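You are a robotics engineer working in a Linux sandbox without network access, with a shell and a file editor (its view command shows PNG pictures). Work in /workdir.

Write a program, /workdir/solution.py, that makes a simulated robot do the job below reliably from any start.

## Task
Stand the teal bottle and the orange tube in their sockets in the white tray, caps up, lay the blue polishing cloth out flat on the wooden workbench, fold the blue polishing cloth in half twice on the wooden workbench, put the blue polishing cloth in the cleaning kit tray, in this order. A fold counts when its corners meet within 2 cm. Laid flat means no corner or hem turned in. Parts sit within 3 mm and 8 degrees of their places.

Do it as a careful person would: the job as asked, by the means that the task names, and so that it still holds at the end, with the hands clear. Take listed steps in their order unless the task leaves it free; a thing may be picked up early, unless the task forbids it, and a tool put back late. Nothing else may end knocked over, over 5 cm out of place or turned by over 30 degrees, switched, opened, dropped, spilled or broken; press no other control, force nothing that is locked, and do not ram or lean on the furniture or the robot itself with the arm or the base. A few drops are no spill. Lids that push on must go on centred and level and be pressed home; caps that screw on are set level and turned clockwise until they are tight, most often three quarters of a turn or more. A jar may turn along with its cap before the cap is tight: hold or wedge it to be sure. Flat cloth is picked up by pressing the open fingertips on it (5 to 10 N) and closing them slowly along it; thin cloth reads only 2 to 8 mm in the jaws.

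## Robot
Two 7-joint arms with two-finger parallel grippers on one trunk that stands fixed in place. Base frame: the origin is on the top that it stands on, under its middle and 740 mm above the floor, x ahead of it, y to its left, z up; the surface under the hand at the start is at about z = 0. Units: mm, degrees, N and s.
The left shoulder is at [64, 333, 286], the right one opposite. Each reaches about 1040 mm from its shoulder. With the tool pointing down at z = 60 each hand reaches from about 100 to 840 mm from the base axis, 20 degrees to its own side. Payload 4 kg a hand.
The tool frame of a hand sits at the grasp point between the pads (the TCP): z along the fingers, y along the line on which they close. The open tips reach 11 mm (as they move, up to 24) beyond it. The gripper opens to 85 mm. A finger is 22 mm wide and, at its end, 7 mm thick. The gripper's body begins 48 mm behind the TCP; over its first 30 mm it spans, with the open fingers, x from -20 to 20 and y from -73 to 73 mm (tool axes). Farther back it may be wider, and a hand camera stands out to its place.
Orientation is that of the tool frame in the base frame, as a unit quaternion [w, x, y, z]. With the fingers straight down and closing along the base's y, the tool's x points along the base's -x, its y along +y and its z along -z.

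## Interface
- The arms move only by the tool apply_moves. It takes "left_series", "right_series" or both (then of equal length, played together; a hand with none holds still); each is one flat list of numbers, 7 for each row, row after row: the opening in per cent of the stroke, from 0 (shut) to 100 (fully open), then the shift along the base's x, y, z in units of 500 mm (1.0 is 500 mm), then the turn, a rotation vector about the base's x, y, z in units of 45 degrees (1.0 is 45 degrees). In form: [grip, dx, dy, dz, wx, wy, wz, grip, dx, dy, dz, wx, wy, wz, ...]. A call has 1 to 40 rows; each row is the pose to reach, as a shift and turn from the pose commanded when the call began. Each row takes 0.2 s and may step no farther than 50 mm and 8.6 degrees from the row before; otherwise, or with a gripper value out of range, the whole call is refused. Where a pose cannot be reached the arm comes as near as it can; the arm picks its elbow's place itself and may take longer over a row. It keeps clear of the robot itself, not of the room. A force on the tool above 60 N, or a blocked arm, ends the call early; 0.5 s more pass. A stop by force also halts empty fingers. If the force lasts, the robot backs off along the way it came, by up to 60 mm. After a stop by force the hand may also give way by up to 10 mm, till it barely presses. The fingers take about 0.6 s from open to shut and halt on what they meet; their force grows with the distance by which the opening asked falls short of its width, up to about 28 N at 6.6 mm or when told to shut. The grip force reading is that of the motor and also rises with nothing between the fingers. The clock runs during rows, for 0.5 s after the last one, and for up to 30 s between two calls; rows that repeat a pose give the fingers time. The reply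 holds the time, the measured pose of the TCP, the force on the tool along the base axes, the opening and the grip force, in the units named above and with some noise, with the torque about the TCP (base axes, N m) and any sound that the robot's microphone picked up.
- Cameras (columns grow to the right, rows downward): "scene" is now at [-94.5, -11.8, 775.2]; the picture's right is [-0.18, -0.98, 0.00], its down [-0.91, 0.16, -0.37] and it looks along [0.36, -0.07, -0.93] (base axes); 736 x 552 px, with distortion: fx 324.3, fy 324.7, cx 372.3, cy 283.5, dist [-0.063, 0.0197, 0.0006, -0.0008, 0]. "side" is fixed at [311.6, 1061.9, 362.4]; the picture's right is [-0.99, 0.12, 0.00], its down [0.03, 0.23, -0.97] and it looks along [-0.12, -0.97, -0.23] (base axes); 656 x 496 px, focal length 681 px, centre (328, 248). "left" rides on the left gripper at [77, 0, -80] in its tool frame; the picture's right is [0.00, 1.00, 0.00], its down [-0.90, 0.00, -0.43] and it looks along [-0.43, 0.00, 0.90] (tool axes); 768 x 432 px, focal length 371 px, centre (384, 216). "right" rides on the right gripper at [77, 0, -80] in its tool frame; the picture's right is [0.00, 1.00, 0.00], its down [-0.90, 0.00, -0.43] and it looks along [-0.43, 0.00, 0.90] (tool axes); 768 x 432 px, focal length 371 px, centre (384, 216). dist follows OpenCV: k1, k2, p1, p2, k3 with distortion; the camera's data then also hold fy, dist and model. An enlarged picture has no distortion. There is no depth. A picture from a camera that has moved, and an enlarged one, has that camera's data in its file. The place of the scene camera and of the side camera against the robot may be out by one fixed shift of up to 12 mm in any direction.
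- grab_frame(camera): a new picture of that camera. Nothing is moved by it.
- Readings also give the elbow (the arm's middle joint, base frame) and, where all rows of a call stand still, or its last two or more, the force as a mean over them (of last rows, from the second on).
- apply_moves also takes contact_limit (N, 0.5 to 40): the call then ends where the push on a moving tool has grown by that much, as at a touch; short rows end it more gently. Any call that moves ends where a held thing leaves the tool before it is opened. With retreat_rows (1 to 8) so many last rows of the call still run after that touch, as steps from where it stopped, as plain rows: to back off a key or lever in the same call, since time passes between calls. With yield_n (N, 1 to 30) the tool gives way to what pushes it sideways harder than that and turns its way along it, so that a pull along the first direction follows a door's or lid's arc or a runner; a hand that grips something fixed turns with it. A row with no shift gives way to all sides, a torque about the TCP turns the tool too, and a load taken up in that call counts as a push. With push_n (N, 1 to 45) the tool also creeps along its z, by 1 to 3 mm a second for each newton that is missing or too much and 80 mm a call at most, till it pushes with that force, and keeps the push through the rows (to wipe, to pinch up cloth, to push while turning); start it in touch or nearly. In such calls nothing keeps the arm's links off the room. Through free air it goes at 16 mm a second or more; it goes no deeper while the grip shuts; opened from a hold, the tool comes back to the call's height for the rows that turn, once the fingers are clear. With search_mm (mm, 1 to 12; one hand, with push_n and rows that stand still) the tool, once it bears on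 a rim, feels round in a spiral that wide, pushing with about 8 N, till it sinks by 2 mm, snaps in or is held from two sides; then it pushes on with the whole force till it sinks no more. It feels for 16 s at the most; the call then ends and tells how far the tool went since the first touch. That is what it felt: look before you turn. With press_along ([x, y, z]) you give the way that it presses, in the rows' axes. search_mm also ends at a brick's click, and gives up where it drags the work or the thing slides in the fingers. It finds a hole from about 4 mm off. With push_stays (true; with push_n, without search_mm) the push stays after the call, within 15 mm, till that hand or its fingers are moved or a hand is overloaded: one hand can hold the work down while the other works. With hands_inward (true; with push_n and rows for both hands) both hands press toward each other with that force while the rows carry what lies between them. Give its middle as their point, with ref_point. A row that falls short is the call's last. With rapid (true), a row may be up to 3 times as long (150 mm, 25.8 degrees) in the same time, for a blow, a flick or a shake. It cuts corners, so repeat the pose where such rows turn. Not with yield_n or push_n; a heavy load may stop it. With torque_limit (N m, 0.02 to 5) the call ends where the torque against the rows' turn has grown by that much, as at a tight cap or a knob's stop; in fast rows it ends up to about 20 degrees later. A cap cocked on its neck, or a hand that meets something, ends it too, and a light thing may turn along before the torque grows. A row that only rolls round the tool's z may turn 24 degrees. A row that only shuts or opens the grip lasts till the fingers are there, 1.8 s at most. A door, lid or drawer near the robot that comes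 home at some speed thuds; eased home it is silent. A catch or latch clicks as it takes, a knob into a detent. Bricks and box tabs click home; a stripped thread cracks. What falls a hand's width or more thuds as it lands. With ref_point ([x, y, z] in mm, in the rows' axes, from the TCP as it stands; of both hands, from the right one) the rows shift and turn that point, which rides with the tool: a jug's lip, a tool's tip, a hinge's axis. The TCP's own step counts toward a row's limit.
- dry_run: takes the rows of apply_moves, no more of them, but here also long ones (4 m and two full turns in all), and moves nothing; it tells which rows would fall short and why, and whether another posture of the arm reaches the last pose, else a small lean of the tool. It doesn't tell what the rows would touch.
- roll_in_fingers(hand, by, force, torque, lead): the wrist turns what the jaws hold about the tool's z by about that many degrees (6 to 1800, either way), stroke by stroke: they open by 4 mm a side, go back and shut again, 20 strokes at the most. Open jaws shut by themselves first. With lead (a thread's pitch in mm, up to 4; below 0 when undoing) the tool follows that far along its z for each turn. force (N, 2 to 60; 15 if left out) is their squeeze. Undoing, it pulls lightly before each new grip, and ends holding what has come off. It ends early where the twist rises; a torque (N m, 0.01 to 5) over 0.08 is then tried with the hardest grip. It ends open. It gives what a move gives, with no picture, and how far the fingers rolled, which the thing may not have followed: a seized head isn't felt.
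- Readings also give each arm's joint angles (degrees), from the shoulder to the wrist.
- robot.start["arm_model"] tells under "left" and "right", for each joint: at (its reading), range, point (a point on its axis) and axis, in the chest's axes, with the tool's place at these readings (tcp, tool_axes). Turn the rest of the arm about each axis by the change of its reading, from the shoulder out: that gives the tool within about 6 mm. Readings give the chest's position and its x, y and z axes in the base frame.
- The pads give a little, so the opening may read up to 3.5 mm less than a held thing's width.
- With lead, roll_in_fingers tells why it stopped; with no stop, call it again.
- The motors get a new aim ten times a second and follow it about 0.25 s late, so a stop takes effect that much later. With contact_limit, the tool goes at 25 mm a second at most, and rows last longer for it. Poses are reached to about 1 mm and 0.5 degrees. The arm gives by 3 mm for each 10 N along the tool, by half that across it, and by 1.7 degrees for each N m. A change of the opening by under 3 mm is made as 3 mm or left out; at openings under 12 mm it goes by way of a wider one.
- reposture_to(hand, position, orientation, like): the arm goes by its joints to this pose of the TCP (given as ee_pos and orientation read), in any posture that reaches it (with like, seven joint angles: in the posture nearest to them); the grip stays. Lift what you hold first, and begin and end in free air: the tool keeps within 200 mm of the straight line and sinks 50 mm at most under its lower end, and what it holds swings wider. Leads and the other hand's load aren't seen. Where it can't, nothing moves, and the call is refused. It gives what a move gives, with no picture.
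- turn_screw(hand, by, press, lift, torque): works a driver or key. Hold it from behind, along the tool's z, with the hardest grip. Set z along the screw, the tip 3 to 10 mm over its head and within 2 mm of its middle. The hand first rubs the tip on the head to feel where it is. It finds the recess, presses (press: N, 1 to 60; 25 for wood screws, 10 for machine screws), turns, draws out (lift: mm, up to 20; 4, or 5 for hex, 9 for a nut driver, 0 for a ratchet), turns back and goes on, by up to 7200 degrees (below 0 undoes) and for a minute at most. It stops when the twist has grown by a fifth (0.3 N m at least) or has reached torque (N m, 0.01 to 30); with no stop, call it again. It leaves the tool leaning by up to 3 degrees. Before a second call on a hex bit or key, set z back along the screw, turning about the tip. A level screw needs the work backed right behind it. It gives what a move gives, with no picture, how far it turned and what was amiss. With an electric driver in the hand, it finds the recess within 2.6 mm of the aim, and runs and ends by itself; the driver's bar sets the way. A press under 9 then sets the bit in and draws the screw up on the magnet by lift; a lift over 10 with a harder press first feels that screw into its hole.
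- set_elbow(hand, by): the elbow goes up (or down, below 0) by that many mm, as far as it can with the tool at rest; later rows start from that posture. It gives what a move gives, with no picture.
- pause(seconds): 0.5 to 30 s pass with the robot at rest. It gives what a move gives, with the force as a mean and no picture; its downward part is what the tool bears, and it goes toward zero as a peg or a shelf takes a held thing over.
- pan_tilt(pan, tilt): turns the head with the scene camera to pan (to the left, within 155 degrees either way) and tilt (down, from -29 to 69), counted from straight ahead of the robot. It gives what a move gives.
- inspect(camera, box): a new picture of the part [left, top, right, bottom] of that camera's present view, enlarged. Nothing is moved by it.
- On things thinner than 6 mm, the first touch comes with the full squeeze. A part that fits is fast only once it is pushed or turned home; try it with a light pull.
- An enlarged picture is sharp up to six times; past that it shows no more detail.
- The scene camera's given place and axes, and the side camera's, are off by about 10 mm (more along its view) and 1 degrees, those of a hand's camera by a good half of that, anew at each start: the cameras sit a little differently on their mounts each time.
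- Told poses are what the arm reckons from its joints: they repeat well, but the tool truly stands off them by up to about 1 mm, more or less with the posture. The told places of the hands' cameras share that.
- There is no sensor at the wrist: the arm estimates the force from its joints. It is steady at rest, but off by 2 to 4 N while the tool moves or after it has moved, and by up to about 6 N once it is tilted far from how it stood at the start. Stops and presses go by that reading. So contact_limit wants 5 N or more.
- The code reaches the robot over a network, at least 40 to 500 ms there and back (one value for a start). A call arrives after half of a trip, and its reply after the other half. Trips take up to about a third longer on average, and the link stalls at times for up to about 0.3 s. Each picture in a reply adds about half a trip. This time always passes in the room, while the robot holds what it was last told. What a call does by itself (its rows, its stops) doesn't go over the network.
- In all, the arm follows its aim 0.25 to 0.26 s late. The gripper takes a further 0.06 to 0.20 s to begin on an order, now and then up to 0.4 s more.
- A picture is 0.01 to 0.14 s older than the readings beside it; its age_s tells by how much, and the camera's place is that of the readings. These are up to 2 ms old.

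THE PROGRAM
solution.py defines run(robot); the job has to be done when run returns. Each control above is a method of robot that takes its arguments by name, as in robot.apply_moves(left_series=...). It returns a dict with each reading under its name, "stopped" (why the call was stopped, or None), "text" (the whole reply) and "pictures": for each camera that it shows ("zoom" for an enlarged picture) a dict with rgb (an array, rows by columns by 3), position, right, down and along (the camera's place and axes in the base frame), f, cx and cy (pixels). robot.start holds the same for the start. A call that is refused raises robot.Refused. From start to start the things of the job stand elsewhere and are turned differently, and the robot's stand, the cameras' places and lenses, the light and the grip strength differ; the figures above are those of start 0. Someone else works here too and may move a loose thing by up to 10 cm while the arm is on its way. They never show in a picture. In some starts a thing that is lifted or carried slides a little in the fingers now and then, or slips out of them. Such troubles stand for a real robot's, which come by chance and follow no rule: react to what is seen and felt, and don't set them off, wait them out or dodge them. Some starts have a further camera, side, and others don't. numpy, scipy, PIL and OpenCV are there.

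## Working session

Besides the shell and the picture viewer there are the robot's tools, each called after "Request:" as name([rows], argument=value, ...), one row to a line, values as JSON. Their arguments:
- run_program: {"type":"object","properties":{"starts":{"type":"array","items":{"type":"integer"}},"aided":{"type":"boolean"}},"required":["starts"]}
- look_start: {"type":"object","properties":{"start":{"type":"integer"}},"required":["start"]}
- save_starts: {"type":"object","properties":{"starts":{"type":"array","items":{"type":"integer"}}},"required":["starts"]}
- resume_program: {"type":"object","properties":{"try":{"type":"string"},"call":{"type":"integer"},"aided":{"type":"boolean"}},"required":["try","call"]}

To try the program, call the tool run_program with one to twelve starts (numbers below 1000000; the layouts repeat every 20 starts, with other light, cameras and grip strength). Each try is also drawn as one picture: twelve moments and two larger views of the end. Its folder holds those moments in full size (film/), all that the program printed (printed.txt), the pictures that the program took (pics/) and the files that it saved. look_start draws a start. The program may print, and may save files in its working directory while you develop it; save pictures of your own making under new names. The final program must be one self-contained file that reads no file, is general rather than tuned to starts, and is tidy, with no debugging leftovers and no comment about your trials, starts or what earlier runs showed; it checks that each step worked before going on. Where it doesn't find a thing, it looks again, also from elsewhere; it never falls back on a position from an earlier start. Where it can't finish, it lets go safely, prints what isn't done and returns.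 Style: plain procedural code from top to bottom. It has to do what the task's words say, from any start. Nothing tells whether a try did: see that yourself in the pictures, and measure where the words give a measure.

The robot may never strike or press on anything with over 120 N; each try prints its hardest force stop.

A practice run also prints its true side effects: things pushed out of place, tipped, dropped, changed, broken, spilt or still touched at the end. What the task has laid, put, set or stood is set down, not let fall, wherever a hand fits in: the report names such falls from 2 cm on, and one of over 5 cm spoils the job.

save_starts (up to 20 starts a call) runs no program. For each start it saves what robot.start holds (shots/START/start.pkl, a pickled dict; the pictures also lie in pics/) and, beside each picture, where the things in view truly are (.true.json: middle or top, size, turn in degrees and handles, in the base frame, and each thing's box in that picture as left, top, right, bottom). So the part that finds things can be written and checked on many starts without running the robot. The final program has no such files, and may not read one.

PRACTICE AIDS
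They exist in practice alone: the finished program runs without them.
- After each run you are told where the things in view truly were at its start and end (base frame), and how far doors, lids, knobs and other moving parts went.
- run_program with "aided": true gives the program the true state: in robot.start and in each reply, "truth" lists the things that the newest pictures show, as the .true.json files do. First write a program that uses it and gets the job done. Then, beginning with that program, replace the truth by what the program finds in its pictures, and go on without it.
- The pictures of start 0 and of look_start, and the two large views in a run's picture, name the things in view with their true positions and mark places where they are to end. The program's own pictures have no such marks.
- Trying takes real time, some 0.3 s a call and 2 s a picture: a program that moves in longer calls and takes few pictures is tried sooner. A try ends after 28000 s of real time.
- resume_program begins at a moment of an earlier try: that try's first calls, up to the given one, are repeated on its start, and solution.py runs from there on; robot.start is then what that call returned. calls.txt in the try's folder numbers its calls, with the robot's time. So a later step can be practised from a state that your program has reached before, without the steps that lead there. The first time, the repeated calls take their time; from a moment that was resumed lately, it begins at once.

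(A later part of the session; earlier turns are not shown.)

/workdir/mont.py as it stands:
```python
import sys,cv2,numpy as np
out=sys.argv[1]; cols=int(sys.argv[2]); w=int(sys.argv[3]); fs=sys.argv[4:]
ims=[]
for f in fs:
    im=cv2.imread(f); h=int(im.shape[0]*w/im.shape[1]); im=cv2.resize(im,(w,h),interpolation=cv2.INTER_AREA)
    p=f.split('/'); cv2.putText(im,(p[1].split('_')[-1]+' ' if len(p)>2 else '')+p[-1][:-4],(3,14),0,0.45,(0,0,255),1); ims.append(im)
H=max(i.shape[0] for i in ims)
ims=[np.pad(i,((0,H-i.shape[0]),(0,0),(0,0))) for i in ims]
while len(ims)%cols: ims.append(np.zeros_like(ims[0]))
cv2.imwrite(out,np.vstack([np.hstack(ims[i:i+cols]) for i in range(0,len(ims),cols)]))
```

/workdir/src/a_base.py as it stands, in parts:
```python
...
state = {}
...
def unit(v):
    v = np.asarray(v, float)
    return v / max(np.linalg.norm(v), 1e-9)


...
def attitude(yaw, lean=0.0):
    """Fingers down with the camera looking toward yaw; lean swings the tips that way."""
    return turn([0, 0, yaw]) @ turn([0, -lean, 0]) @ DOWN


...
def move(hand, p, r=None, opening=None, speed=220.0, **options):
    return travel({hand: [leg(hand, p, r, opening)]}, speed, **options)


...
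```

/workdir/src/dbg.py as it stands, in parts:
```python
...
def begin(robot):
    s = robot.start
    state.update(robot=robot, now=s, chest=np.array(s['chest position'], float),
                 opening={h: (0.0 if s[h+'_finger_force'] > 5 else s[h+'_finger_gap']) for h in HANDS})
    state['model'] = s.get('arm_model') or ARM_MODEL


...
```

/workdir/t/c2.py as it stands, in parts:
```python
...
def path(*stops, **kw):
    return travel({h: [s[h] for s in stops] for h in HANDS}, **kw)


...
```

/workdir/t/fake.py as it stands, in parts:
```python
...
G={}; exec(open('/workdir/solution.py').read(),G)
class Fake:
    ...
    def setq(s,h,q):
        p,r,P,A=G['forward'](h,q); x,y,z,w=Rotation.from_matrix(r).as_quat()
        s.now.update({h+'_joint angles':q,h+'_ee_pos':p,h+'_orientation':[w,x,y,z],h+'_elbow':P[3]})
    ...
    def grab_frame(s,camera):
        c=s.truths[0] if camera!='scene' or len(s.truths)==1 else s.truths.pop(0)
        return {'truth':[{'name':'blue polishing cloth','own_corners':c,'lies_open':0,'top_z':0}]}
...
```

View /workdir/v/a.png

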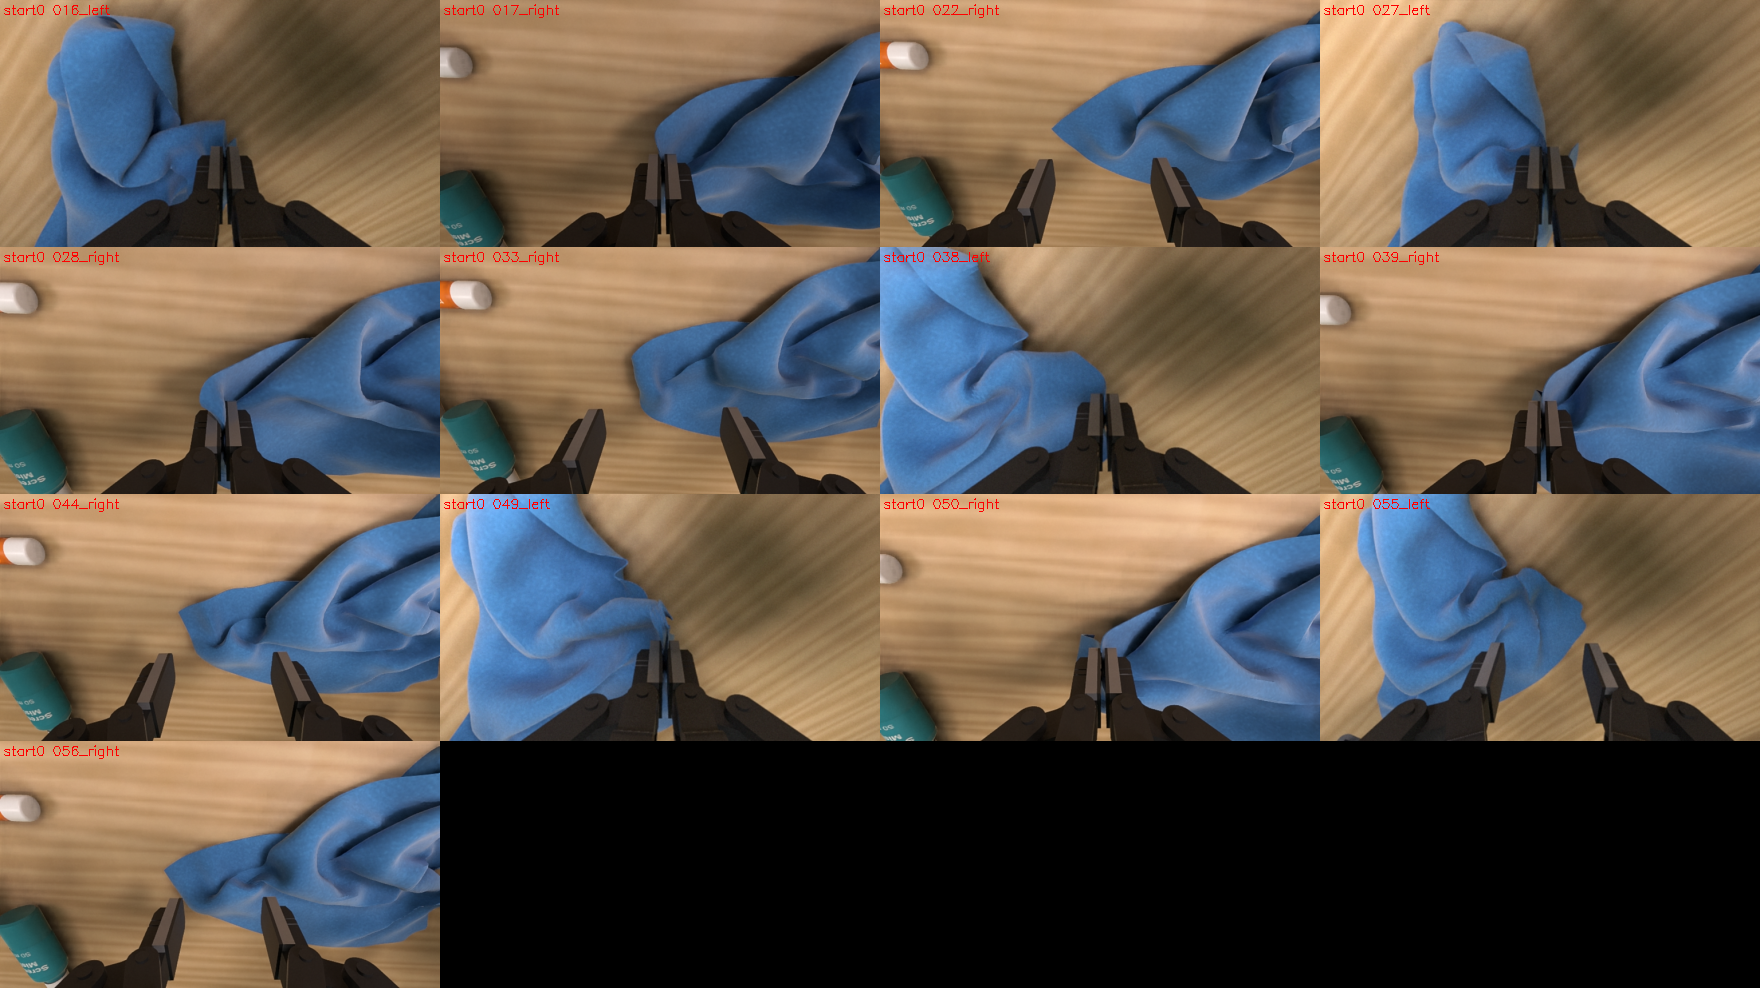

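```bash
cd /workdir && ls -la . src t runs && cat src/a_base.py && cat src/dbg.py && cat mk.sh last.sh
```

```text
.:
total 76
drwxr-xr-x  9 agent agent  4096 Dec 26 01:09 .
drwxr-xr-x 22 root  root   4096 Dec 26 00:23 ..
-rw-r--r--  1 agent agent  2072 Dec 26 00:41 kin.py
-rwxr-xr-x  1 agent agent   193 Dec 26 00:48 last.sh
-rwxr-xr-x  1 agent agent   137 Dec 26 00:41 mk.sh
-rw-r--r--  1 agent agent   600 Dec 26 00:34 mont.py
drwxr-xr-x  2 agent agent  4096 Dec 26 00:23 pics
drwxr-xr-x 15 agent agent  4096 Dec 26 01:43 runs
drwxr-xr-x 22 agent agent  4096 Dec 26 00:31 shots
-rw-r--r--  1 agent agent 16551 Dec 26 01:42 solution.py
drwxr-xr-x  2 agent agent  4096 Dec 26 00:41 src
drwxr-xr-x  3 agent agent  4096 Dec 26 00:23 start0
drwxr-xr-x  2 agent agent  4096 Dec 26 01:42 t
drwxr-xr-x  2 agent agent  4096 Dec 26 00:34 v

runs:
total 60
drwxr-xr-x 15 agent agent 4096 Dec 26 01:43 .
drwxr-xr-x  9 agent agent 4096 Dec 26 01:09 ..
drwxr-xr-x  4 agent agent 4096 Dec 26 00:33 002_start0
drwxr-xr-x  4 agent agent 4096 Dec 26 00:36 003_start0
drwxr-xr-x  4 agent agent 4096 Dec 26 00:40 004_start0
drwxr-xr-x  4 agent agent 4096 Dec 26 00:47 005_start0
drwxr-xr-x  4 agent agent 4096 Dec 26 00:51 006_start0
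drwxr-xr-x  4 agent agent 4096 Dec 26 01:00 007_start0
drwxr-xr-x  4 agent agent 4096 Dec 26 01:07 008_start0
drwxr-xr-x  4 agent agent 4096 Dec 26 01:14 009_start0
drwxr-xr-x  4 agent agent 4096 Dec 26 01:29 010_start0
drwxr-xr-x  4 agent agent 4096 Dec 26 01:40 011_start0
drwxr-xr-x  4 agent agent 4096 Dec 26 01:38 011_start1
drwxr-xr-x  4 agent agent 4096 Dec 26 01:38 011_start2
drwxr-xr-x  4 agent agent 4096 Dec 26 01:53 012_start0

src:
total 24
drwxr-xr-x 2 agent agent 4096 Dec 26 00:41 .
drwxr-xr-x 9 agent agent 4096 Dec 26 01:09 ..
-rw-r--r-- 1 agent agent 8873 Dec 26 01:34 a_base.py
-rw-r--r-- 1 agent agent 2804 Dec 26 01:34 dbg.py

t:
total 64
drwxr-xr-x 2 agent agent 4096 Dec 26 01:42 .
drwxr-xr-x 9 agent agent 4096 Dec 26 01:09 ..
-rw-r--r-- 1 agent agent 1227 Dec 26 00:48 c1.py
-rw-r--r-- 1 agent agent  672 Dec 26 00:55 c2.py
-rw-r--r-- 1 agent agent  989 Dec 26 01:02 c3.py
-rw-r--r-- 1 agent agent 2820 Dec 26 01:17 c4.py
-rw-r--r-- 1 agent agent 4164 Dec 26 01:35 c5.py
-rw-r--r-- 1 agent agent 4874 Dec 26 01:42 c6.py
-rw-r--r-- 1 agent agent 3953 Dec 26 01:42 chain.py
-rw-r--r-- 1 agent agent 1093 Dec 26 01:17 common.py
-rw-r--r-- 1 agent agent 1772 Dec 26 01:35 fake.py
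-rw-r--r-- 1 agent agent  520 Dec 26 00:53 p1.py
-rw-r--r-- 1 agent agent 2082 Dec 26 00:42 plan0.py
-rw-r--r-- 1 agent agent  927 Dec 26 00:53 sim.py
import numpy as np
import cv2
from scipy.spatial.transform import Rotation

UP = np.array([0.0, 0.0, 1.0])
DOWN = np.diag([-1.0, 1.0, -1.0])
HANDS = ("left", "right")
SIDE = {"left": 1.0, "right": -1.0}
STROKE = 85.0
CEILING = 555.0          # joint centres stay this low, under the wall shelf

READY = np.array([-89.0, 65.0, -121.0, 127.0, 52.0, 97.0, 133.0])

state = {}


class Trouble(Exception):
    """A step that cannot be carried on."""


# ---------------------------------------------------------------- geometry

def unit(v):
    v = np.asarray(v, float)
    return v / max(np.linalg.norm(v), 1e-9)


def turn(vector):
    return Rotation.from_rotvec(np.asarray(vector, float), degrees=True).as_matrix()


def turn_between(r0, r1):
    return Rotation.from_matrix(r1 @ r0.T).as_rotvec(degrees=True)


def heading(v):
    return np.degrees(np.arctan2(v[1], v[0]))


def toward(angle):
    return np.array([np.cos(np.radians(angle)), np.sin(np.radians(angle))])


def wrap(angle, period=360.0):
    return (angle + period / 2) % period - period / 2


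def at(xy, z):
    return np.array([xy[0], xy[1], z], float)


def attitude(yaw, lean=0.0):
    """Fingers down with the camera looking toward yaw; lean swings the tips that way."""
    return turn([0, 0, yaw]) @ turn([0, -lean, 0]) @ DOWN


def tip_reach(gap):
    """How far the fingertips stand beyond the TCP at this opening."""
    return np.sqrt(57.0 ** 2 - (gap / 2 - 6.0) ** 2) - 32.8


# -------------------------------------------------------------------- arms

def call(name, **arguments):
    reply = getattr(state["robot"], name)(**arguments)
    if "left_ee_pos" in reply:
        state["now"] = reply
    return reply


def pose(hand):
    w, x, y, z = state["now"][hand + "_orientation"]
    return np.array(state["now"][hand + "_ee_pos"], float), Rotation.from_quat([x, y, z, w]).as_matrix()


def joints(hand):
    return np.array(state["now"][hand + "_joint angles"], float)


def gap(hand):
    return state["now"][hand + "_finger_gap"]


def force(hand):
    return np.array(state["now"][hand + "_contact_force"], float)


def forward(hand, q):
    """Tool place, tool axes, joint points and joint axes for these joint angles."""
    model = state["model"][hand]
    r, t = np.eye(3), state["chest"].copy()
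    points, axes = [], []
    for p, a, change in zip(np.array(model["point"]), np.array(model["axis"]), np.asarray(q) - model["at"]):
        points.append(r @ p + t)
        axes.append(r @ a)
        step = cv2.Rodrigues(a * np.radians(change))[0]
        t = t + r @ (p - step @ p)
        r = r @ step
    return r @ model["tcp"] + t, r @ np.array(model["tool_axes"]).T, np.array(points), np.array(axes)


def follow(hand, q, poses):
    """The postures that the arm goes through along these poses, by least joint motion."""
    postures = []
    for goal, goal_axes in poses:
        for _ in range(2):
            p, r, points, axes = forward(hand, q)
            error = np.r_[(goal - p) / 1000, cv2.Rodrigues(goal_axes @ r.T)[0].ravel()]
            jacobian = np.vstack([np.cross(axes, p - points).T / 1000, axes.T])
            q = q + np.degrees(jacobian.T @ np.linalg.solve(jacobian @ jacobian.T + 1e-5 * np.eye(6), error))
        postures.append(q)
    return np.array(postures)


def swung(hand, q, rise):
    """The posture after the elbow has gone up by that much with the tool at rest."""
    p, r, points, _ = forward(hand, q)
    goal = points[3, 2] + rise
    for _ in range(12):
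        _, _, points, axes = forward(hand, q)
        free = np.linalg.svd(np.vstack([np.cross(axes, p - points).T / 1000, axes.T]))[2][-1]
        slope = forward(hand, q + free)[2][3, 2] - points[3, 2]
        if abs(goal - points[3, 2]) < 3 or abs(slope) < 0.2:
            break
        q = follow(hand, q + free * np.clip((goal - points[3, 2]) / slope, -12, 12), [(p, r)])[0]
    return q


def room(hand, postures):
    """The least margin, in about degrees, to joint stops, the shelf and the bench."""
    limits = np.array(state["model"][hand]["range"])
    least = min((postures - limits[:, 0]).min(), (limits[:, 1] - postures).min()) - 3
    for q in list(postures[::2]) + [postures[-1]]:
        points = forward(hand, q)[2]
        for x, _, z in points[[3, 5]]:
            least = min(least, max(CEILING - z, 190 - x) / 4)
        least = min(least, (points[3, 2] - 260) / 4)
    return least


def best_elbow(hand, poses, q=None):
    """How far to move the elbow before going through these poses, and the margin then."""
    q = joints(hand) if q is None else q
    best = (0, room(hand, follow(hand, q, poses)))
    if best[1] < 0:
        for rise in (-50, 50, -100, 100, -150, 150):
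            margin = room(hand, follow(hand, swung(hand, q, rise), poses))
            if margin > best[1] + 1:
                best = (rise, margin)
            if best[1] > 3:
                break
    return best


def steps(starts, routes, speed):
    """Cuts the legs (place, axes, opening) of each hand's route into rows of equal count."""
    rows = {hand: [] for hand in routes}
    last = dict(starts)
    for leg in range(len(next(iter(routes.values())))):
        count = 1
        for hand, route in routes.items():
            (p0, r0), (p1, r1) = last[hand][:2], route[leg][:2]
            count = max(count, np.linalg.norm(p1 - p0) / (speed * 0.2), np.linalg.norm(turn_between(r0, r1)) / 8.0)
        count = int(np.ceil(count))
        for hand, route in routes.items():
            (p0, r0), (p1, r1, opening) = last[hand][:2], route[leg]
            spin = turn_between(r0, r1)
            for share in np.arange(1, count + 1) / count:
                rows[hand].append((p0 + share * (p1 - p0), turn(share * spin) @ r0, opening))
            last[hand] = route[leg]
    return rows


def play(rows, **options):
    """Sends rows of (place, axes, opening in mm) for one or both hands."""
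    base = {hand: pose(hand) for hand in rows}
    total = len(next(iter(rows.values())))
    done = 0
    while done < total:
        count = min(40, total - done)
        for hand in rows:
            for i in range(1, count):
                if np.linalg.norm(turn_between(base[hand][1], rows[hand][done + i][1])) > 120:
                    count = i
                    break
        series = {}
        for hand in rows:
            flat = []
            for p, r, opening in rows[hand][done:done + count]:
                flat += [np.clip(100 * opening / STROKE, 0, 100), *((p - base[hand][0]) / 500),
                         *(turn_between(base[hand][1], r) / 45)]
            series[hand + "_series"] = [float(v) for v in flat]
            base[hand] = rows[hand][done + count - 1][:2]
            state["opening"][hand] = rows[hand][done + count - 1][2]
        reply = call("apply_moves", **series, **options)
        trace(reply, list(rows), {h: rows[h][done + count - 1] for h in rows})
        if reply["stopped"]:
            return reply["stopped"]
        done += count
    return None


def leg(hand, p, r=None, opening=None):
    return (np.asarray(p, float), pose(hand)[1] if r is None else r,
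            state["opening"][hand] if opening is None else opening)


def travel(routes, speed=220.0, **options):
    """Takes one or both hands along their legs, first moving an elbow that would be in the way."""
    for hand, rows in steps({hand: pose(hand) for hand in routes}, routes, 250.0).items():
        rise, margin = best_elbow(hand, [row[:2] for row in rows])
        if rise or margin < 0: print('  elbow', hand, rise, round(margin))
        if rise:
            call("set_elbow", hand=hand, by=float(rise))
    return play(steps({hand: pose(hand) for hand in routes}, routes, speed), **options)


def move(hand, p, r=None, opening=None, speed=220.0, **options):
    return travel({hand: [leg(hand, p, r, opening)]}, speed, **options)


def set_fingers(hand, opening):
    p, r = pose(hand)
    return play({hand: [(p, r, opening)]})


def reposture(hand, q):
    p, r, _, _ = forward(hand, q)
    x, y, z, w = Rotation.from_matrix(r).as_quat()
    reply = call("reposture_to", hand=hand, position=p.tolist(), orientation=[w, x, y, z], like=[float(v) for v in q])
    trace(reply, [hand])


def lower_elbows():
    """Draws both hands out from under the shelf and swings the elbows out and down."""
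    starts = {hand: pose(hand) for hand in HANDS}
    routes = {}
    for hand in HANDS:
        options = [[(np.array([230.0, SIDE[hand] * 520, 200.0]), attitude(SIDE[hand] * yaw), STROKE)]
                   for yaw in (0, 40, 80)]
        routes[hand] = min(options, key=lambda route: abs(follow(
            hand, joints(hand), [row[:2] for row in steps(starts, {hand: route}, 200.0)[hand]])[-1, 6]))
    play(steps(starts, routes, 200.0))
    for hand in HANDS:
        reposture(hand, (joints(hand) + READY) / 2)
        reposture(hand, READY)


def trace(reply, hands, goals={}):
    for h, g in goals.items():
        e = np.linalg.norm(pose(h)[0] - g[0]); a = np.linalg.norm(turn_between(pose(h)[1], g[1]))
        if (e > 12 or a > 4) and not reply['stopped']: print('  SHORT', h, round(e), round(a), np.round(joints(h)), reply['text'].splitlines()[-1][:200])
    print('  t%.0f' % reply['time'], *['%s p%s g%.1f F%s el%d' % (h[0], np.round(reply[h+'_ee_pos']).astype(int), reply[h+'_finger_gap'], np.round(reply[h+'_contact_force']).astype(int), reply[h+'_elbow'][2]) for h in hands], reply['stopped'] or '', *[k for k in reply if 'leant' in k or 'sound' in k or 'heard' in k or 'short' in k])


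def truth(cam='scene', show=True):
    r = state['robot'].grab_frame(camera=cam)
    t = {x['name']: x for x in r.get('truth', [])}
    c = t.get('blue polishing cloth')
    if c and show:
        print('TRUTH', np.round(c['own_corners']).astype(int).tolist(), 'open', c['lies_open'], 'top', c['top_z'])
    return t


def begin(robot):
    s = robot.start
    state.update(robot=robot, now=s, chest=np.array(s['chest position'], float),
                 opening={h: (0.0 if s[h+'_finger_force'] > 5 else s[h+'_finger_gap']) for h in HANDS})
    state['model'] = s.get('arm_model') or ARM_MODEL


ARM_MODEL = {'left': {'at': [54.74, -13.31, 27.25, 111.75, 6.13, 80.2, 150.78], 'range': [[-175.0, 175.0], [-126.0, 126.0], [-175.0, 175.0], [2.0, 145.0], [-175.0, 175.0], [-117.0, 117.0], [-175.0, 175.0]], 'point': [[60.0, 330.0, -128.3], [64.4, 333.1, 0.0], [41.6, 376.3, 204.8], [10.7, 410.3, 410.2], [187.0, 304.6, 375.3], [278.1, 253.5, 357.2], [277.9, 253.4, 189.8]], 'axis': [[0.0, 0.0, -1.0], [0.8165, 0.5773, 0.0], [-0.1329, 0.1879, 0.9732], [0.4687, 0.8771, -0.1054], [0.8604, -0.4802, -0.1706], [0.4874, 0.8732, -0.0002], [-0.0004, 0.0, -1.0]], 'slides': [False, False, False, False, False, False, False], 'tcp': [277.9, 253.4, 47.7], 'tool_axes': [[-1.0, -0.001, 0.0004], [-0.001, 1.0, 0.0], [-0.0004, 0.0, -1.0]]}, 'right': {'at': [8.71, 26.6, -30.59, 93.29, 14.6, 64.1, 136.92], 'range': [[-175.0, 175.0], [-126.0, 126.0], [-175.0, 175.0], [2.0, 145.0], [-175.0, 175.0], [-117.0, 117.0], [-175.0, 175.0]], 'point': [[60.0, -330.0, -128.3], [60.8, -335.3, 0.0], [154.9, -327.3, 188.2], [244.3, -308.1, 377.7], [377.6, -175.0, 288.3], [447.1, -109.7, 242.1], [447.0, -109.4, 74.7]], 'axis': [[0.0, 0.0, 1.0], [-0.1515, 0.9885, 0.0], [-0.4425, -0.0678, -0.8942], [-0.5802, 0.782, 0.2278], [-0.6573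, -0.6147, 0.436], [-0.6827, 0.7307, 0.001], [0.0, -0.0014, 1.0]], 'slides': [False, False, False, False, False, False, False], 'tcp': [447.0, -109.2, -67.4], 'tool_axes': [[-1.0, 0.0005, 0.0], [0.0005, 1.0, 0.0014], [0.0, 0.0014, -1.0]]}}


STARTS = {447.1: 0, 452.4: 1, 459.5: 2, 375.7: 3, 452.2: 4, 450.1: 5, 458.1: 6, 453.3: 7, 455.9: 8}
#!/bin/bash
cd /workdir; cat src/[a-z]_*.py src/dbg.py "$1" > solution.py; python3 -c "import ast;ast.parse(open('solution.py').read())"
#!/bin/bash
# last.sh cols width n [pattern]
cd /workdir; R=$(ls -d runs/* | tail -1); python3 mont.py v/a.png $1 $2 $(ls $R/pics/*.png | grep -v 000_ | grep -E "${4:-.}" | tail -$3); date +%T
```

```bash
cd /workdir && cat t/chain.py && cat t/c6.py && cat t/fake.py
```

```text
def corners(cam='scene'):
    return np.array(truth(cam)['blue polishing cloth']['own_corners'], float)


def tipped(r, d, angle):
    return turn(np.cross(UP, at(d, 0)) * angle) @ r


def tip_leg(h, tip, r, opening=None):
    return leg(h, np.asarray(tip, float) - r[:, 2] * 24, r, opening)


def pinch(spots, width=36.0, push=6.0):
    routes = {}
    for h, (xy, r) in spots.items():
        lift = 7 + 11 * abs(r[2, 0])
        routes[h] = [tip_leg(h, at(xy, 90), r, width), leg(h, at(xy, lift) - r[:, 2] * tip_reach(width), r, width)]
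    travel(routes)
    ws = [width] * 4 + list(np.linspace(width, 12, int((width - 12) / STEP[0]) + 1))[1:] + [0] * 4
    play({h: [(pose(h)[0] + pose(h)[1][:, 0] * 0.15 * i, pose(h)[1], w) for i, w in enumerate(ws)] for h in spots}, push_n=push)
    return all(gap(h) > 0.3 for h in spots)


def spread(s, w, mode, xe=550, yc=20):
    C = corners()
    bl, br = toward(-138), toward(92)
    if not pinch({'left': (C[3, :2] + s * bl, attitude(-48)), 'right': (C[2, :2] + s * br, attitude(2))}, w): return False
    hw = 150 - (s + w / 2) * 0.707 - 4
    X = np.array([1., 0])
    R = {h: attitude(-45 * SIDE[h]) for h in HANDS}
    travel({h: [leg(h, at(pose(h)[0], 110)), tip_leg(h, [320, yc + SIDE[h] * hw, 200], tipped(R[h], X, 20)), tip_leg(h, [225, yc + SIDE[h] * hw, 265], tipped(R[h], X, 32))] for h in HANDS}, speed=150)
    truth('side')
    travel({h: [tip_leg(h, [x, yc + SIDE[h] * hw, z], tipped(R[h], X, a)) for x, z, a in ((270, 205, 25), (450, 40, 5), (xe, 6, 0))] for h in HANDS}, speed=130)
    rows = {}
    for h in HANDS:
        p, r = pose(h); out = at(toward(45 * SIDE[h]), 0)
        rows[h] = [(p, r, 0)] * 3 + [(p + out * o / 2, r, o) for o in np.linspace(6, w + mode[1], 8)]
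    play(rows, push_n=mode[0])
    travel({h: [leg(h, at(pose(h)[0], 70)), leg(h, [330, yc + SIDE[h] * 130, 230], attitude(0), 85)] for h in HANDS})
    truth('left'); truth('right')
    return True


def fold1(inset, w, yc=20):
    C = corners()[:, :2]
    ml, mr = (C[0] + C[3]) / 2, (C[1] + C[2]) / 2
    u = unit(ml - mr); al = heading(u) - 90
    if not pinch({'left': (ml - inset * u, attitude(al + 90)), 'right': (mr + inset * u, attitude(al - 90))}, w): return False
    hw = np.linalg.norm(ml - mr) / 2 - inset
    R = {h: attitude(90 * SIDE[h]) for h in HANDS}
    travel({h: [leg(h, at(pose(h)[0], 140)), leg(h, [535, yc + SIDE[h] * hw, 185], R[h])] for h in HANDS}, speed=130)
    truth('side')
    d = np.array([-1., 0])
    travel({h: [tip_leg(h, [x, yc + SIDE[h] * hw, z], tipped(R[h], d, a)) for x, z, a in ((495, 120, 5), (395, 35, 12), (350, 7, 15))] for h in HANDS}, speed=110)
    play({h: [(*pose(h), 14)] for h in HANDS})
    travel({h: [leg(h, pose(h)[0] + [-25, 0, 30]), leg(h, [330, yc + SIDE[h] * 130, 200], attitude(0), 85)] for h in HANDS})
    truth('left'); truth('right')
    return True


def fold2(inset, w, push):
    C = corners()[:, :2]
    u = unit(C[0] + C[3] - C[1] - C[2]); n = np.array([u[1], -u[0]]); al = heading(n)
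    far = C.mean(0); near = far - 147 * n
    R = {'right': attitude(al, 8), 'left': attitude(al + 180, 8)}
    move('left', [450, 250, 150], attitude(150))
    ok = pinch({'left': (far - inset * n, R['left']), 'right': (near + inset * n, R['right'])}, w, push)
    truth('left'); truth('right')
    if not ok: return False
    P = {h: (pose(h)[0] + 24 * R[h][:, 2])[:2] for h in HANDS}
    travel({h: [tip_leg(h, at(P[h], 120), R[h]), tip_leg(h, at(P[h] - 100 * u, 160), R[h])] for h in HANDS}, speed=110)
    truth('side'); truth()
    travel({h: [tip_leg(h, at(P[h] + (s - 100) * u, z), tipped(R[h], u, a)) for s, z, a in ((40, 120, 5), (140, 35, 15), (180, 9, 20))] for h in HANDS}, speed=110)
    play({h: [(*pose(h), 16)] for h in HANDS})
    travel({h: [leg(h, pose(h)[0] + at(25 * u, 30)), leg(h, [450, 330, 150] if h == 'left' else [330, 60, 160], R[h], 85)] for h in HANDS})
    truth('right'); truth('side')
    return True


STEP = [5.0]


def corners(cam='scene'):
    return np.array(truth(cam)['blue polishing cloth']['own_corners'], float)


def tipped(r, d, angle):
    return turn(np.cross(UP, at(d, 0)) * angle) @ r


def tip_leg(h, tip, r, opening=None):
    return leg(h, np.asarray(tip, float) - r[:, 2] * 24, r, opening)


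def pinch(spots, width=36.0, push=6.0):
    routes = {}
    for h, (xy, r) in spots.items():
        lift = 7 + 11 * abs(r[2, 0])
        routes[h] = [tip_leg(h, at(xy, 90), r, width), leg(h, at(xy, lift) - r[:, 2] * tip_reach(width), r, width)]
    travel(routes)
    ws = [width] * 4 + list(np.linspace(width, 12, int((width - 12) / STEP[0]) + 1))[1:] + [0] * 4
    play({h: [(pose(h)[0] + pose(h)[1][:, 0] * 0.15 * i, pose(h)[1], w) for i, w in enumerate(ws)] for h in spots}, push_n=push)
    return all(gap(h) > 0.3 for h in spots)


def spread(s, w, mode, xe=550, yc=20):
    C = corners()
    bl, br = toward(-138), toward(92)
    if not pinch({'left': (C[3, :2] + s * bl, attitude(-48)), 'right': (C[2, :2] + s * br, attitude(2))}, w): return False
    hw = 150 - (s + w / 2) * 0.707 - 4
    X = np.array([1., 0])
    R = {h: attitude(-45 * SIDE[h]) for h in HANDS}
    travel({h: [leg(h, at(pose(h)[0], 110)), tip_leg(h, [320, yc + SIDE[h] * hw, 200], tipped(R[h], X, 20)), tip_leg(h, [225, yc + SIDE[h] * hw, 265], tipped(R[h], X, 32))] for h in HANDS}, speed=150)
    truth('side')
    travel({h: [tip_leg(h, [x, yc + SIDE[h] * hw, z], tipped(R[h], X, a)) for x, z, a in ((270, 205, 25), (450, 40, 5), (xe, 6, 0))] for h in HANDS}, speed=130)
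    rows = {}
    for h in HANDS:
        p, r = pose(h); out = at(toward(45 * SIDE[h]), 0)
        rows[h] = [(p, r, 0)] * 3 + [(p + out * o / 2, r, o) for o in np.linspace(6, w + mode[1], 8)]
    play(rows, push_n=mode[0])
    travel({h: [leg(h, at(pose(h)[0], 70)), leg(h, [330, yc + SIDE[h] * 130, 230], attitude(0), 85)] for h in HANDS})
    truth('left'); truth('right')
    return True


def fold1(inset, w, yc=20):
    C = corners()[:, :2]
    ml, mr = (C[0] + C[3]) / 2, (C[1] + C[2]) / 2
    u = unit(ml - mr); al = heading(u) - 90
    if not pinch({'left': (ml - inset * u, attitude(al + 90)), 'right': (mr + inset * u, attitude(al - 90))}, w): return False
    hw = np.linalg.norm(ml - mr) / 2 - inset
    R = {h: attitude(90 * SIDE[h]) for h in HANDS}
    travel({h: [leg(h, at(pose(h)[0], 140)), leg(h, [535, yc + SIDE[h] * hw, 185], R[h])] for h in HANDS}, speed=130)
    truth('side')
    d = np.array([-1., 0])
    travel({h: [tip_leg(h, [x, yc + SIDE[h] * hw, z], tipped(R[h], d, a)) for x, z, a in ((495, 120, 5), (395, 35, 12), (350, 7, 15))] for h in HANDS}, speed=110)
    play({h: [(*pose(h), 14)] for h in HANDS})
    travel({h: [leg(h, pose(h)[0] + [-25, 0, 30]), leg(h, [330, yc + SIDE[h] * 130, 200], attitude(0), 85)] for h in HANDS})
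    truth('left'); truth('right')
    return True


def fold2(inset, w, push):
    C = corners()[:, :2]
    u = unit(C[0] + C[3] - C[1] - C[2]); n = np.array([u[1], -u[0]]); al = heading(n)
    far = C.mean(0); near = far - 147 * n
    R = {'right': attitude(al, 8), 'left': attitude(al + 180, 8)}
    move('left', [450, 250, 150], attitude(150))
    ok = pinch({'left': (far - inset * n, R['left']), 'right': (near + inset * n, R['right'])}, w, push)
    truth('left'); truth('right')
    if not ok: return False
    P = {h: (pose(h)[0] + 24 * R[h][:, 2])[:2] for h in HANDS}
    travel({h: [tip_leg(h, at(P[h], 120), R[h]), tip_leg(h, at(P[h] - 100 * u, 160), R[h])] for h in HANDS}, speed=110)
    truth('side'); truth()
    travel({h: [tip_leg(h, at(P[h] + (s - 100) * u, z), tipped(R[h], u, a)) for s, z, a in ((40, 120, 5), (140, 35, 15), (180, 9, 20))] for h in HANDS}, speed=110)
    play({h: [(*pose(h), 16)] for h in HANDS})
    travel({h: [leg(h, pose(h)[0] + at(25 * u, 30)), leg(h, [450, 330, 150] if h == 'left' else [330, 60, 160], R[h], 85)] for h in HANDS})
    truth('right'); truth('side')
    return True


STEP = [5.0]


def run(robot):
    begin(robot)
    B = {'left': -138, 'right': 92}; Y = {'left': -48, 'right': 2}
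    for s, w, push in [(35, 50, 6), (40, 60, 6), (15, 50, 6), (30, 40, 10)]:
        print('VARIANT', s, w, push)
        C = corners('right' if s != 35 else 'scene'); C = {'left': C[3, :2], 'right': C[2, :2]}
        pinch({h: (C[h] + s * toward(B[h]), attitude(Y[h])) for h in HANDS}, w, push)
        P = {h: pose(h) for h in HANDS}
        travel({h: [leg(h, P[h][0] + at(-20 * toward(B[h]) * 0, 50))] for h in HANDS}, speed=100)
        truth('left', False); truth('right')
        travel({h: [leg(h, P[h][0] + [0, 0, 3])] for h in HANDS}, speed=150)
        play({h: [(*pose(h), 0)] * 2 + [(pose(h)[0] - at(toward(B[h]), 0) * 0.1 * o, P[h][1], o) for o in np.linspace(12, w + 6, 8)] for h in HANDS}, push_n=5)
        travel({h: [leg(h, at(P[h][0], 90))] for h in HANDS})
    truth('left', False); truth('right')
"""kinematics-only stand-in robot: checks postures of solution.py offline"""
import sys,pickle,numpy as np
from scipy.spatial.transform import Rotation
G={}; exec(open('/workdir/solution.py').read(),G)
class Fake:
    class Refused(Exception): pass
    def __init__(s,k,truths):
        s.start=pickle.load(open(f'/workdir/shots/{k}/start.pkl','rb')); s.now=dict(s.start); s.truths=truths; s.t=0
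    def setq(s,h,q):
        p,r,P,A=G['forward'](h,q); x,y,z,w=Rotation.from_matrix(r).as_quat()
        s.now.update({h+'_joint angles':q,h+'_ee_pos':p,h+'_orientation':[w,x,y,z],h+'_elbow':P[3]})
    def rep(s,dt): s.t+=dt; s.now['time']=s.t; s.now['stopped']=None; return dict(s.now)
    def apply_moves(s,**kw):
        for h in G['HANDS']:
            if h+'_series' in kw:
                rows=np.array(kw[h+'_series']).reshape(-1,7); p,r=G['pose'](h)
                Q=G['follow'](h,G['joints'](h),[(p+x[1:4]*500,G['turn'](x[4:]*45)@r) for x in rows])
                m=G['room'](h,Q)
                if m<0: print('  !!room',h,round(m),np.round(Q[-1]))
                s.setq(h,Q[-1]); s.now[h+'_finger_gap']=max(1.7,rows[-1,0]*.85)
        return s.rep(len(rows)*.2+.8)
    def set_elbow(s,hand,by): s.setq(hand,G['swung'](hand,G['joints'](hand),by)); return s.rep(2)
    def reposture_to(s,hand,like,**k): s.setq(hand,np.array(like)); return s.rep(4)
    def grab_frame(s,camera):
        c=s.truths[0] if camera!='scene' or len(s.truths)==1 else s.truths.pop(0)
        return {'truth':[{'name':'blue polishing cloth','own_corners':c,'lies_open':0,'top_z':0}]}
if __name__=='__main__':
    G['run'](Fake(0,[[[296,162,13],[351,89,1],[385,-76,1],[431,176,1]],[[280,170,0],[280,-130,0],[580,-130,0],[580,170,0]],[[490,170,0],[490,-130,0],[490,-130,0],[490,170,0]]]))
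```

View /workdir/start0/pics/000_scene.png

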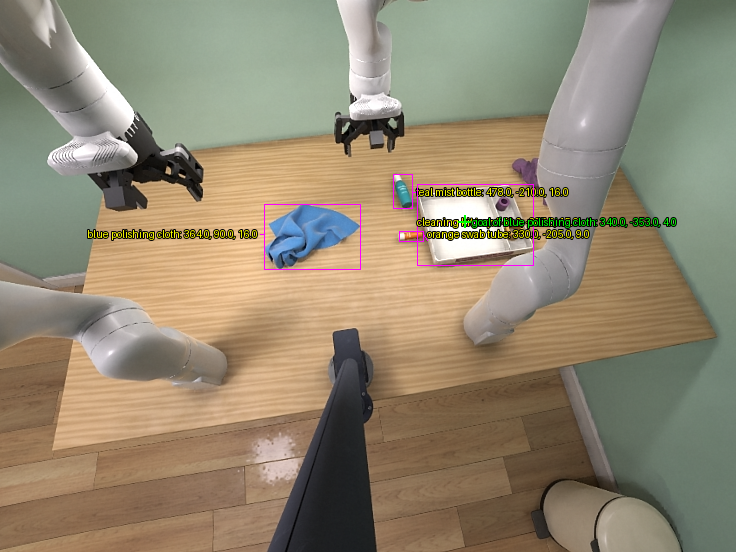

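```bash
cd /workdir && ls shots/0 shots/0/pics; cat shots/0/pics/000_scene.true.json | head -c 5000; echo; cat shots/0/pics/000_scene.json
```

```text
shots/0:
pics
start.pkl

shots/0/pics:
000_left.json
000_left.png
000_left.true.json
000_right.json
000_right.png
000_right.true.json
000_scene.json
000_scene.png
000_scene.true.json
000_side.json
000_side.png
000_side.true.json
{"time_s": 0.0, "things": [{"name": "teal mist bottle", "centre": [478.0, -210.0, 16.0], "size": [32.0, 32.0, 108.0], "yaw": -84.0, "tilt": 90, "foot_top_z": [0.0, 32.0], "box": [393, 174, 412, 208]}, {"name": "orange swab tube", "centre": [330.0, -205.0, 9.0], "size": [19.0, 19.0, 64.0], "yaw": 0.0, "tilt": 89, "foot_top_z": [0.0, 19.0], "box": [399, 231, 423, 241]}, {"name": "blue polishing cloth", "centre": [364.0, 90.0, 16.0], "corners": [[288.0, 146.0, 1.0], [385.0, -76.0, 1.0], [459.0, 14.0, 1.0], [431.0, 176.0, 1.0]], "top_z": 52.0, "own_corners": [[296.0, 162.0, 13.0], [351.0, 89.0, 1.0], [385.0, -76.0, 1.0], [431.0, 176.0, 1.0]], "lies_open": 0.36, "box": [264, 204, 360, 269]}, {"name": "wooden workbench", "top": [339.0, -135.0, 0.0], "size": [1580.0, 798.0], "yaw": 90.0}, {"name": "cleaning kit tray", "top": [340.0, -353.0, 4.0], "size": [198.0, 200.0], "yaw": 90.0}, {"name": "cleaning kit tray", "centre": [340.0, -385.0, 15.0], "size": [270.0, 210.0, 30.0], "yaw": -90.0, "tilt": 0, "foot_top_z": [0.0, 30.0], "box": [417, 184, 533, 265]}]}
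{"position": [-94.5, -11.8, 775.2], "right": [-0.1757, -0.9844, 0.0], "down": [-0.9146, 0.1633, -0.3699], "along": [0.3641, -0.065, -0.9291], "f": 324.3, "cx": 372.3, "cy": 283.5, "fy": 324.7, "dist": [-0.063, 0.0197, 0.0006, -0.0008, 0], "model": "radial", "age_s": 0.024}
```

```bash
cd /workdir && cat > t/v1.py <<'EOF'


CAM = np.array([77., 0, -80]); ALONG = unit([-0.43, 0, 0.90])
def viewpoint(target, yaw, lean, distance):
    r = attitude(yaw, lean)
    return np.asarray(target, float) - r @ (CAM + ALONG * distance), r

def run(robot):
    begin(robot)
    import pickle
    out = []
    for tgt, yaw, lean, d in [((340, -440, 0), 0, -10, 330), ((340, -485, 0), 0, -20, 220), ((340, -485, 0), -50, 0, 220), ((340, -485, 0), -110, -10, 250), ((340, -485, 0), -90, 20, 220),
                              ((400, -200, 0), 0, -15, 300), ((460, -205, 0), 30, -15, 200), ((330, -205, 0), 30, -15, 200), ((360, 70, 0), 30, -10, 380)]:
        p, r = viewpoint(tgt, yaw, lean, d)
        move('right', p, r, 85)
        rep = robot.grab_frame(camera='right') if hasattr(robot, 'Refused') else None
        out.append((rep, dict(state['now'])))
        if len(out) == 2:
            out.append((robot.inspect(camera='right', box=[256, 144, 512, 288]), dict(state['now'])))
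    pickle.dump(out, open('views.pkl', 'wb'))
EOF
./mk.sh t/v1.py && cat > t/fake2.py <<'EOF'
import sys; sys.path.insert(0,'/workdir/t')
from fake import *
f=Fake(0,[[[296,162,13],[351,89,1],[385,-76,1],[431,176,1]]])
G['begin'](f)
for h in G['HANDS']: f.setq(h,G['READY'])
f.start=dict(f.now); f.inspect=lambda **k:{}
G['run'](f)
EOF
cd /tmp && python3 /workdir/t/fake2.py
```

```text
  t1 r p[ 314 -440  226] g85.0 F[0 0 0] el507 
  t3 r p[ 364 -485  117] g85.0 F[0 0 0] el419 
  t5 r p[ 329 -471  119] g85.0 F[0 0 0] el499 
  t7 r p[ 342 -480  149] g85.0 F[0 0 0] el542 
  elbow right -100 8
  t11 r p[ 340 -428  105] g85.0 F[0 0 0] el522 
  t14 r p[ 399 -200  198] g85.0 F[0 0 0] el419 
  t16 r p[ 475 -196   99] g85.0 F[0 0 0] el335 
  t17 r p[ 345 -196   99] g85.0 F[0 0 0] el343 
  elbow right 0 -6
  !!room right -6 [  20.   65. -103.   73.   58.  112.  108.]
  t19 r p[325  50 274] g85.0 F[0 0 0] el471 
```

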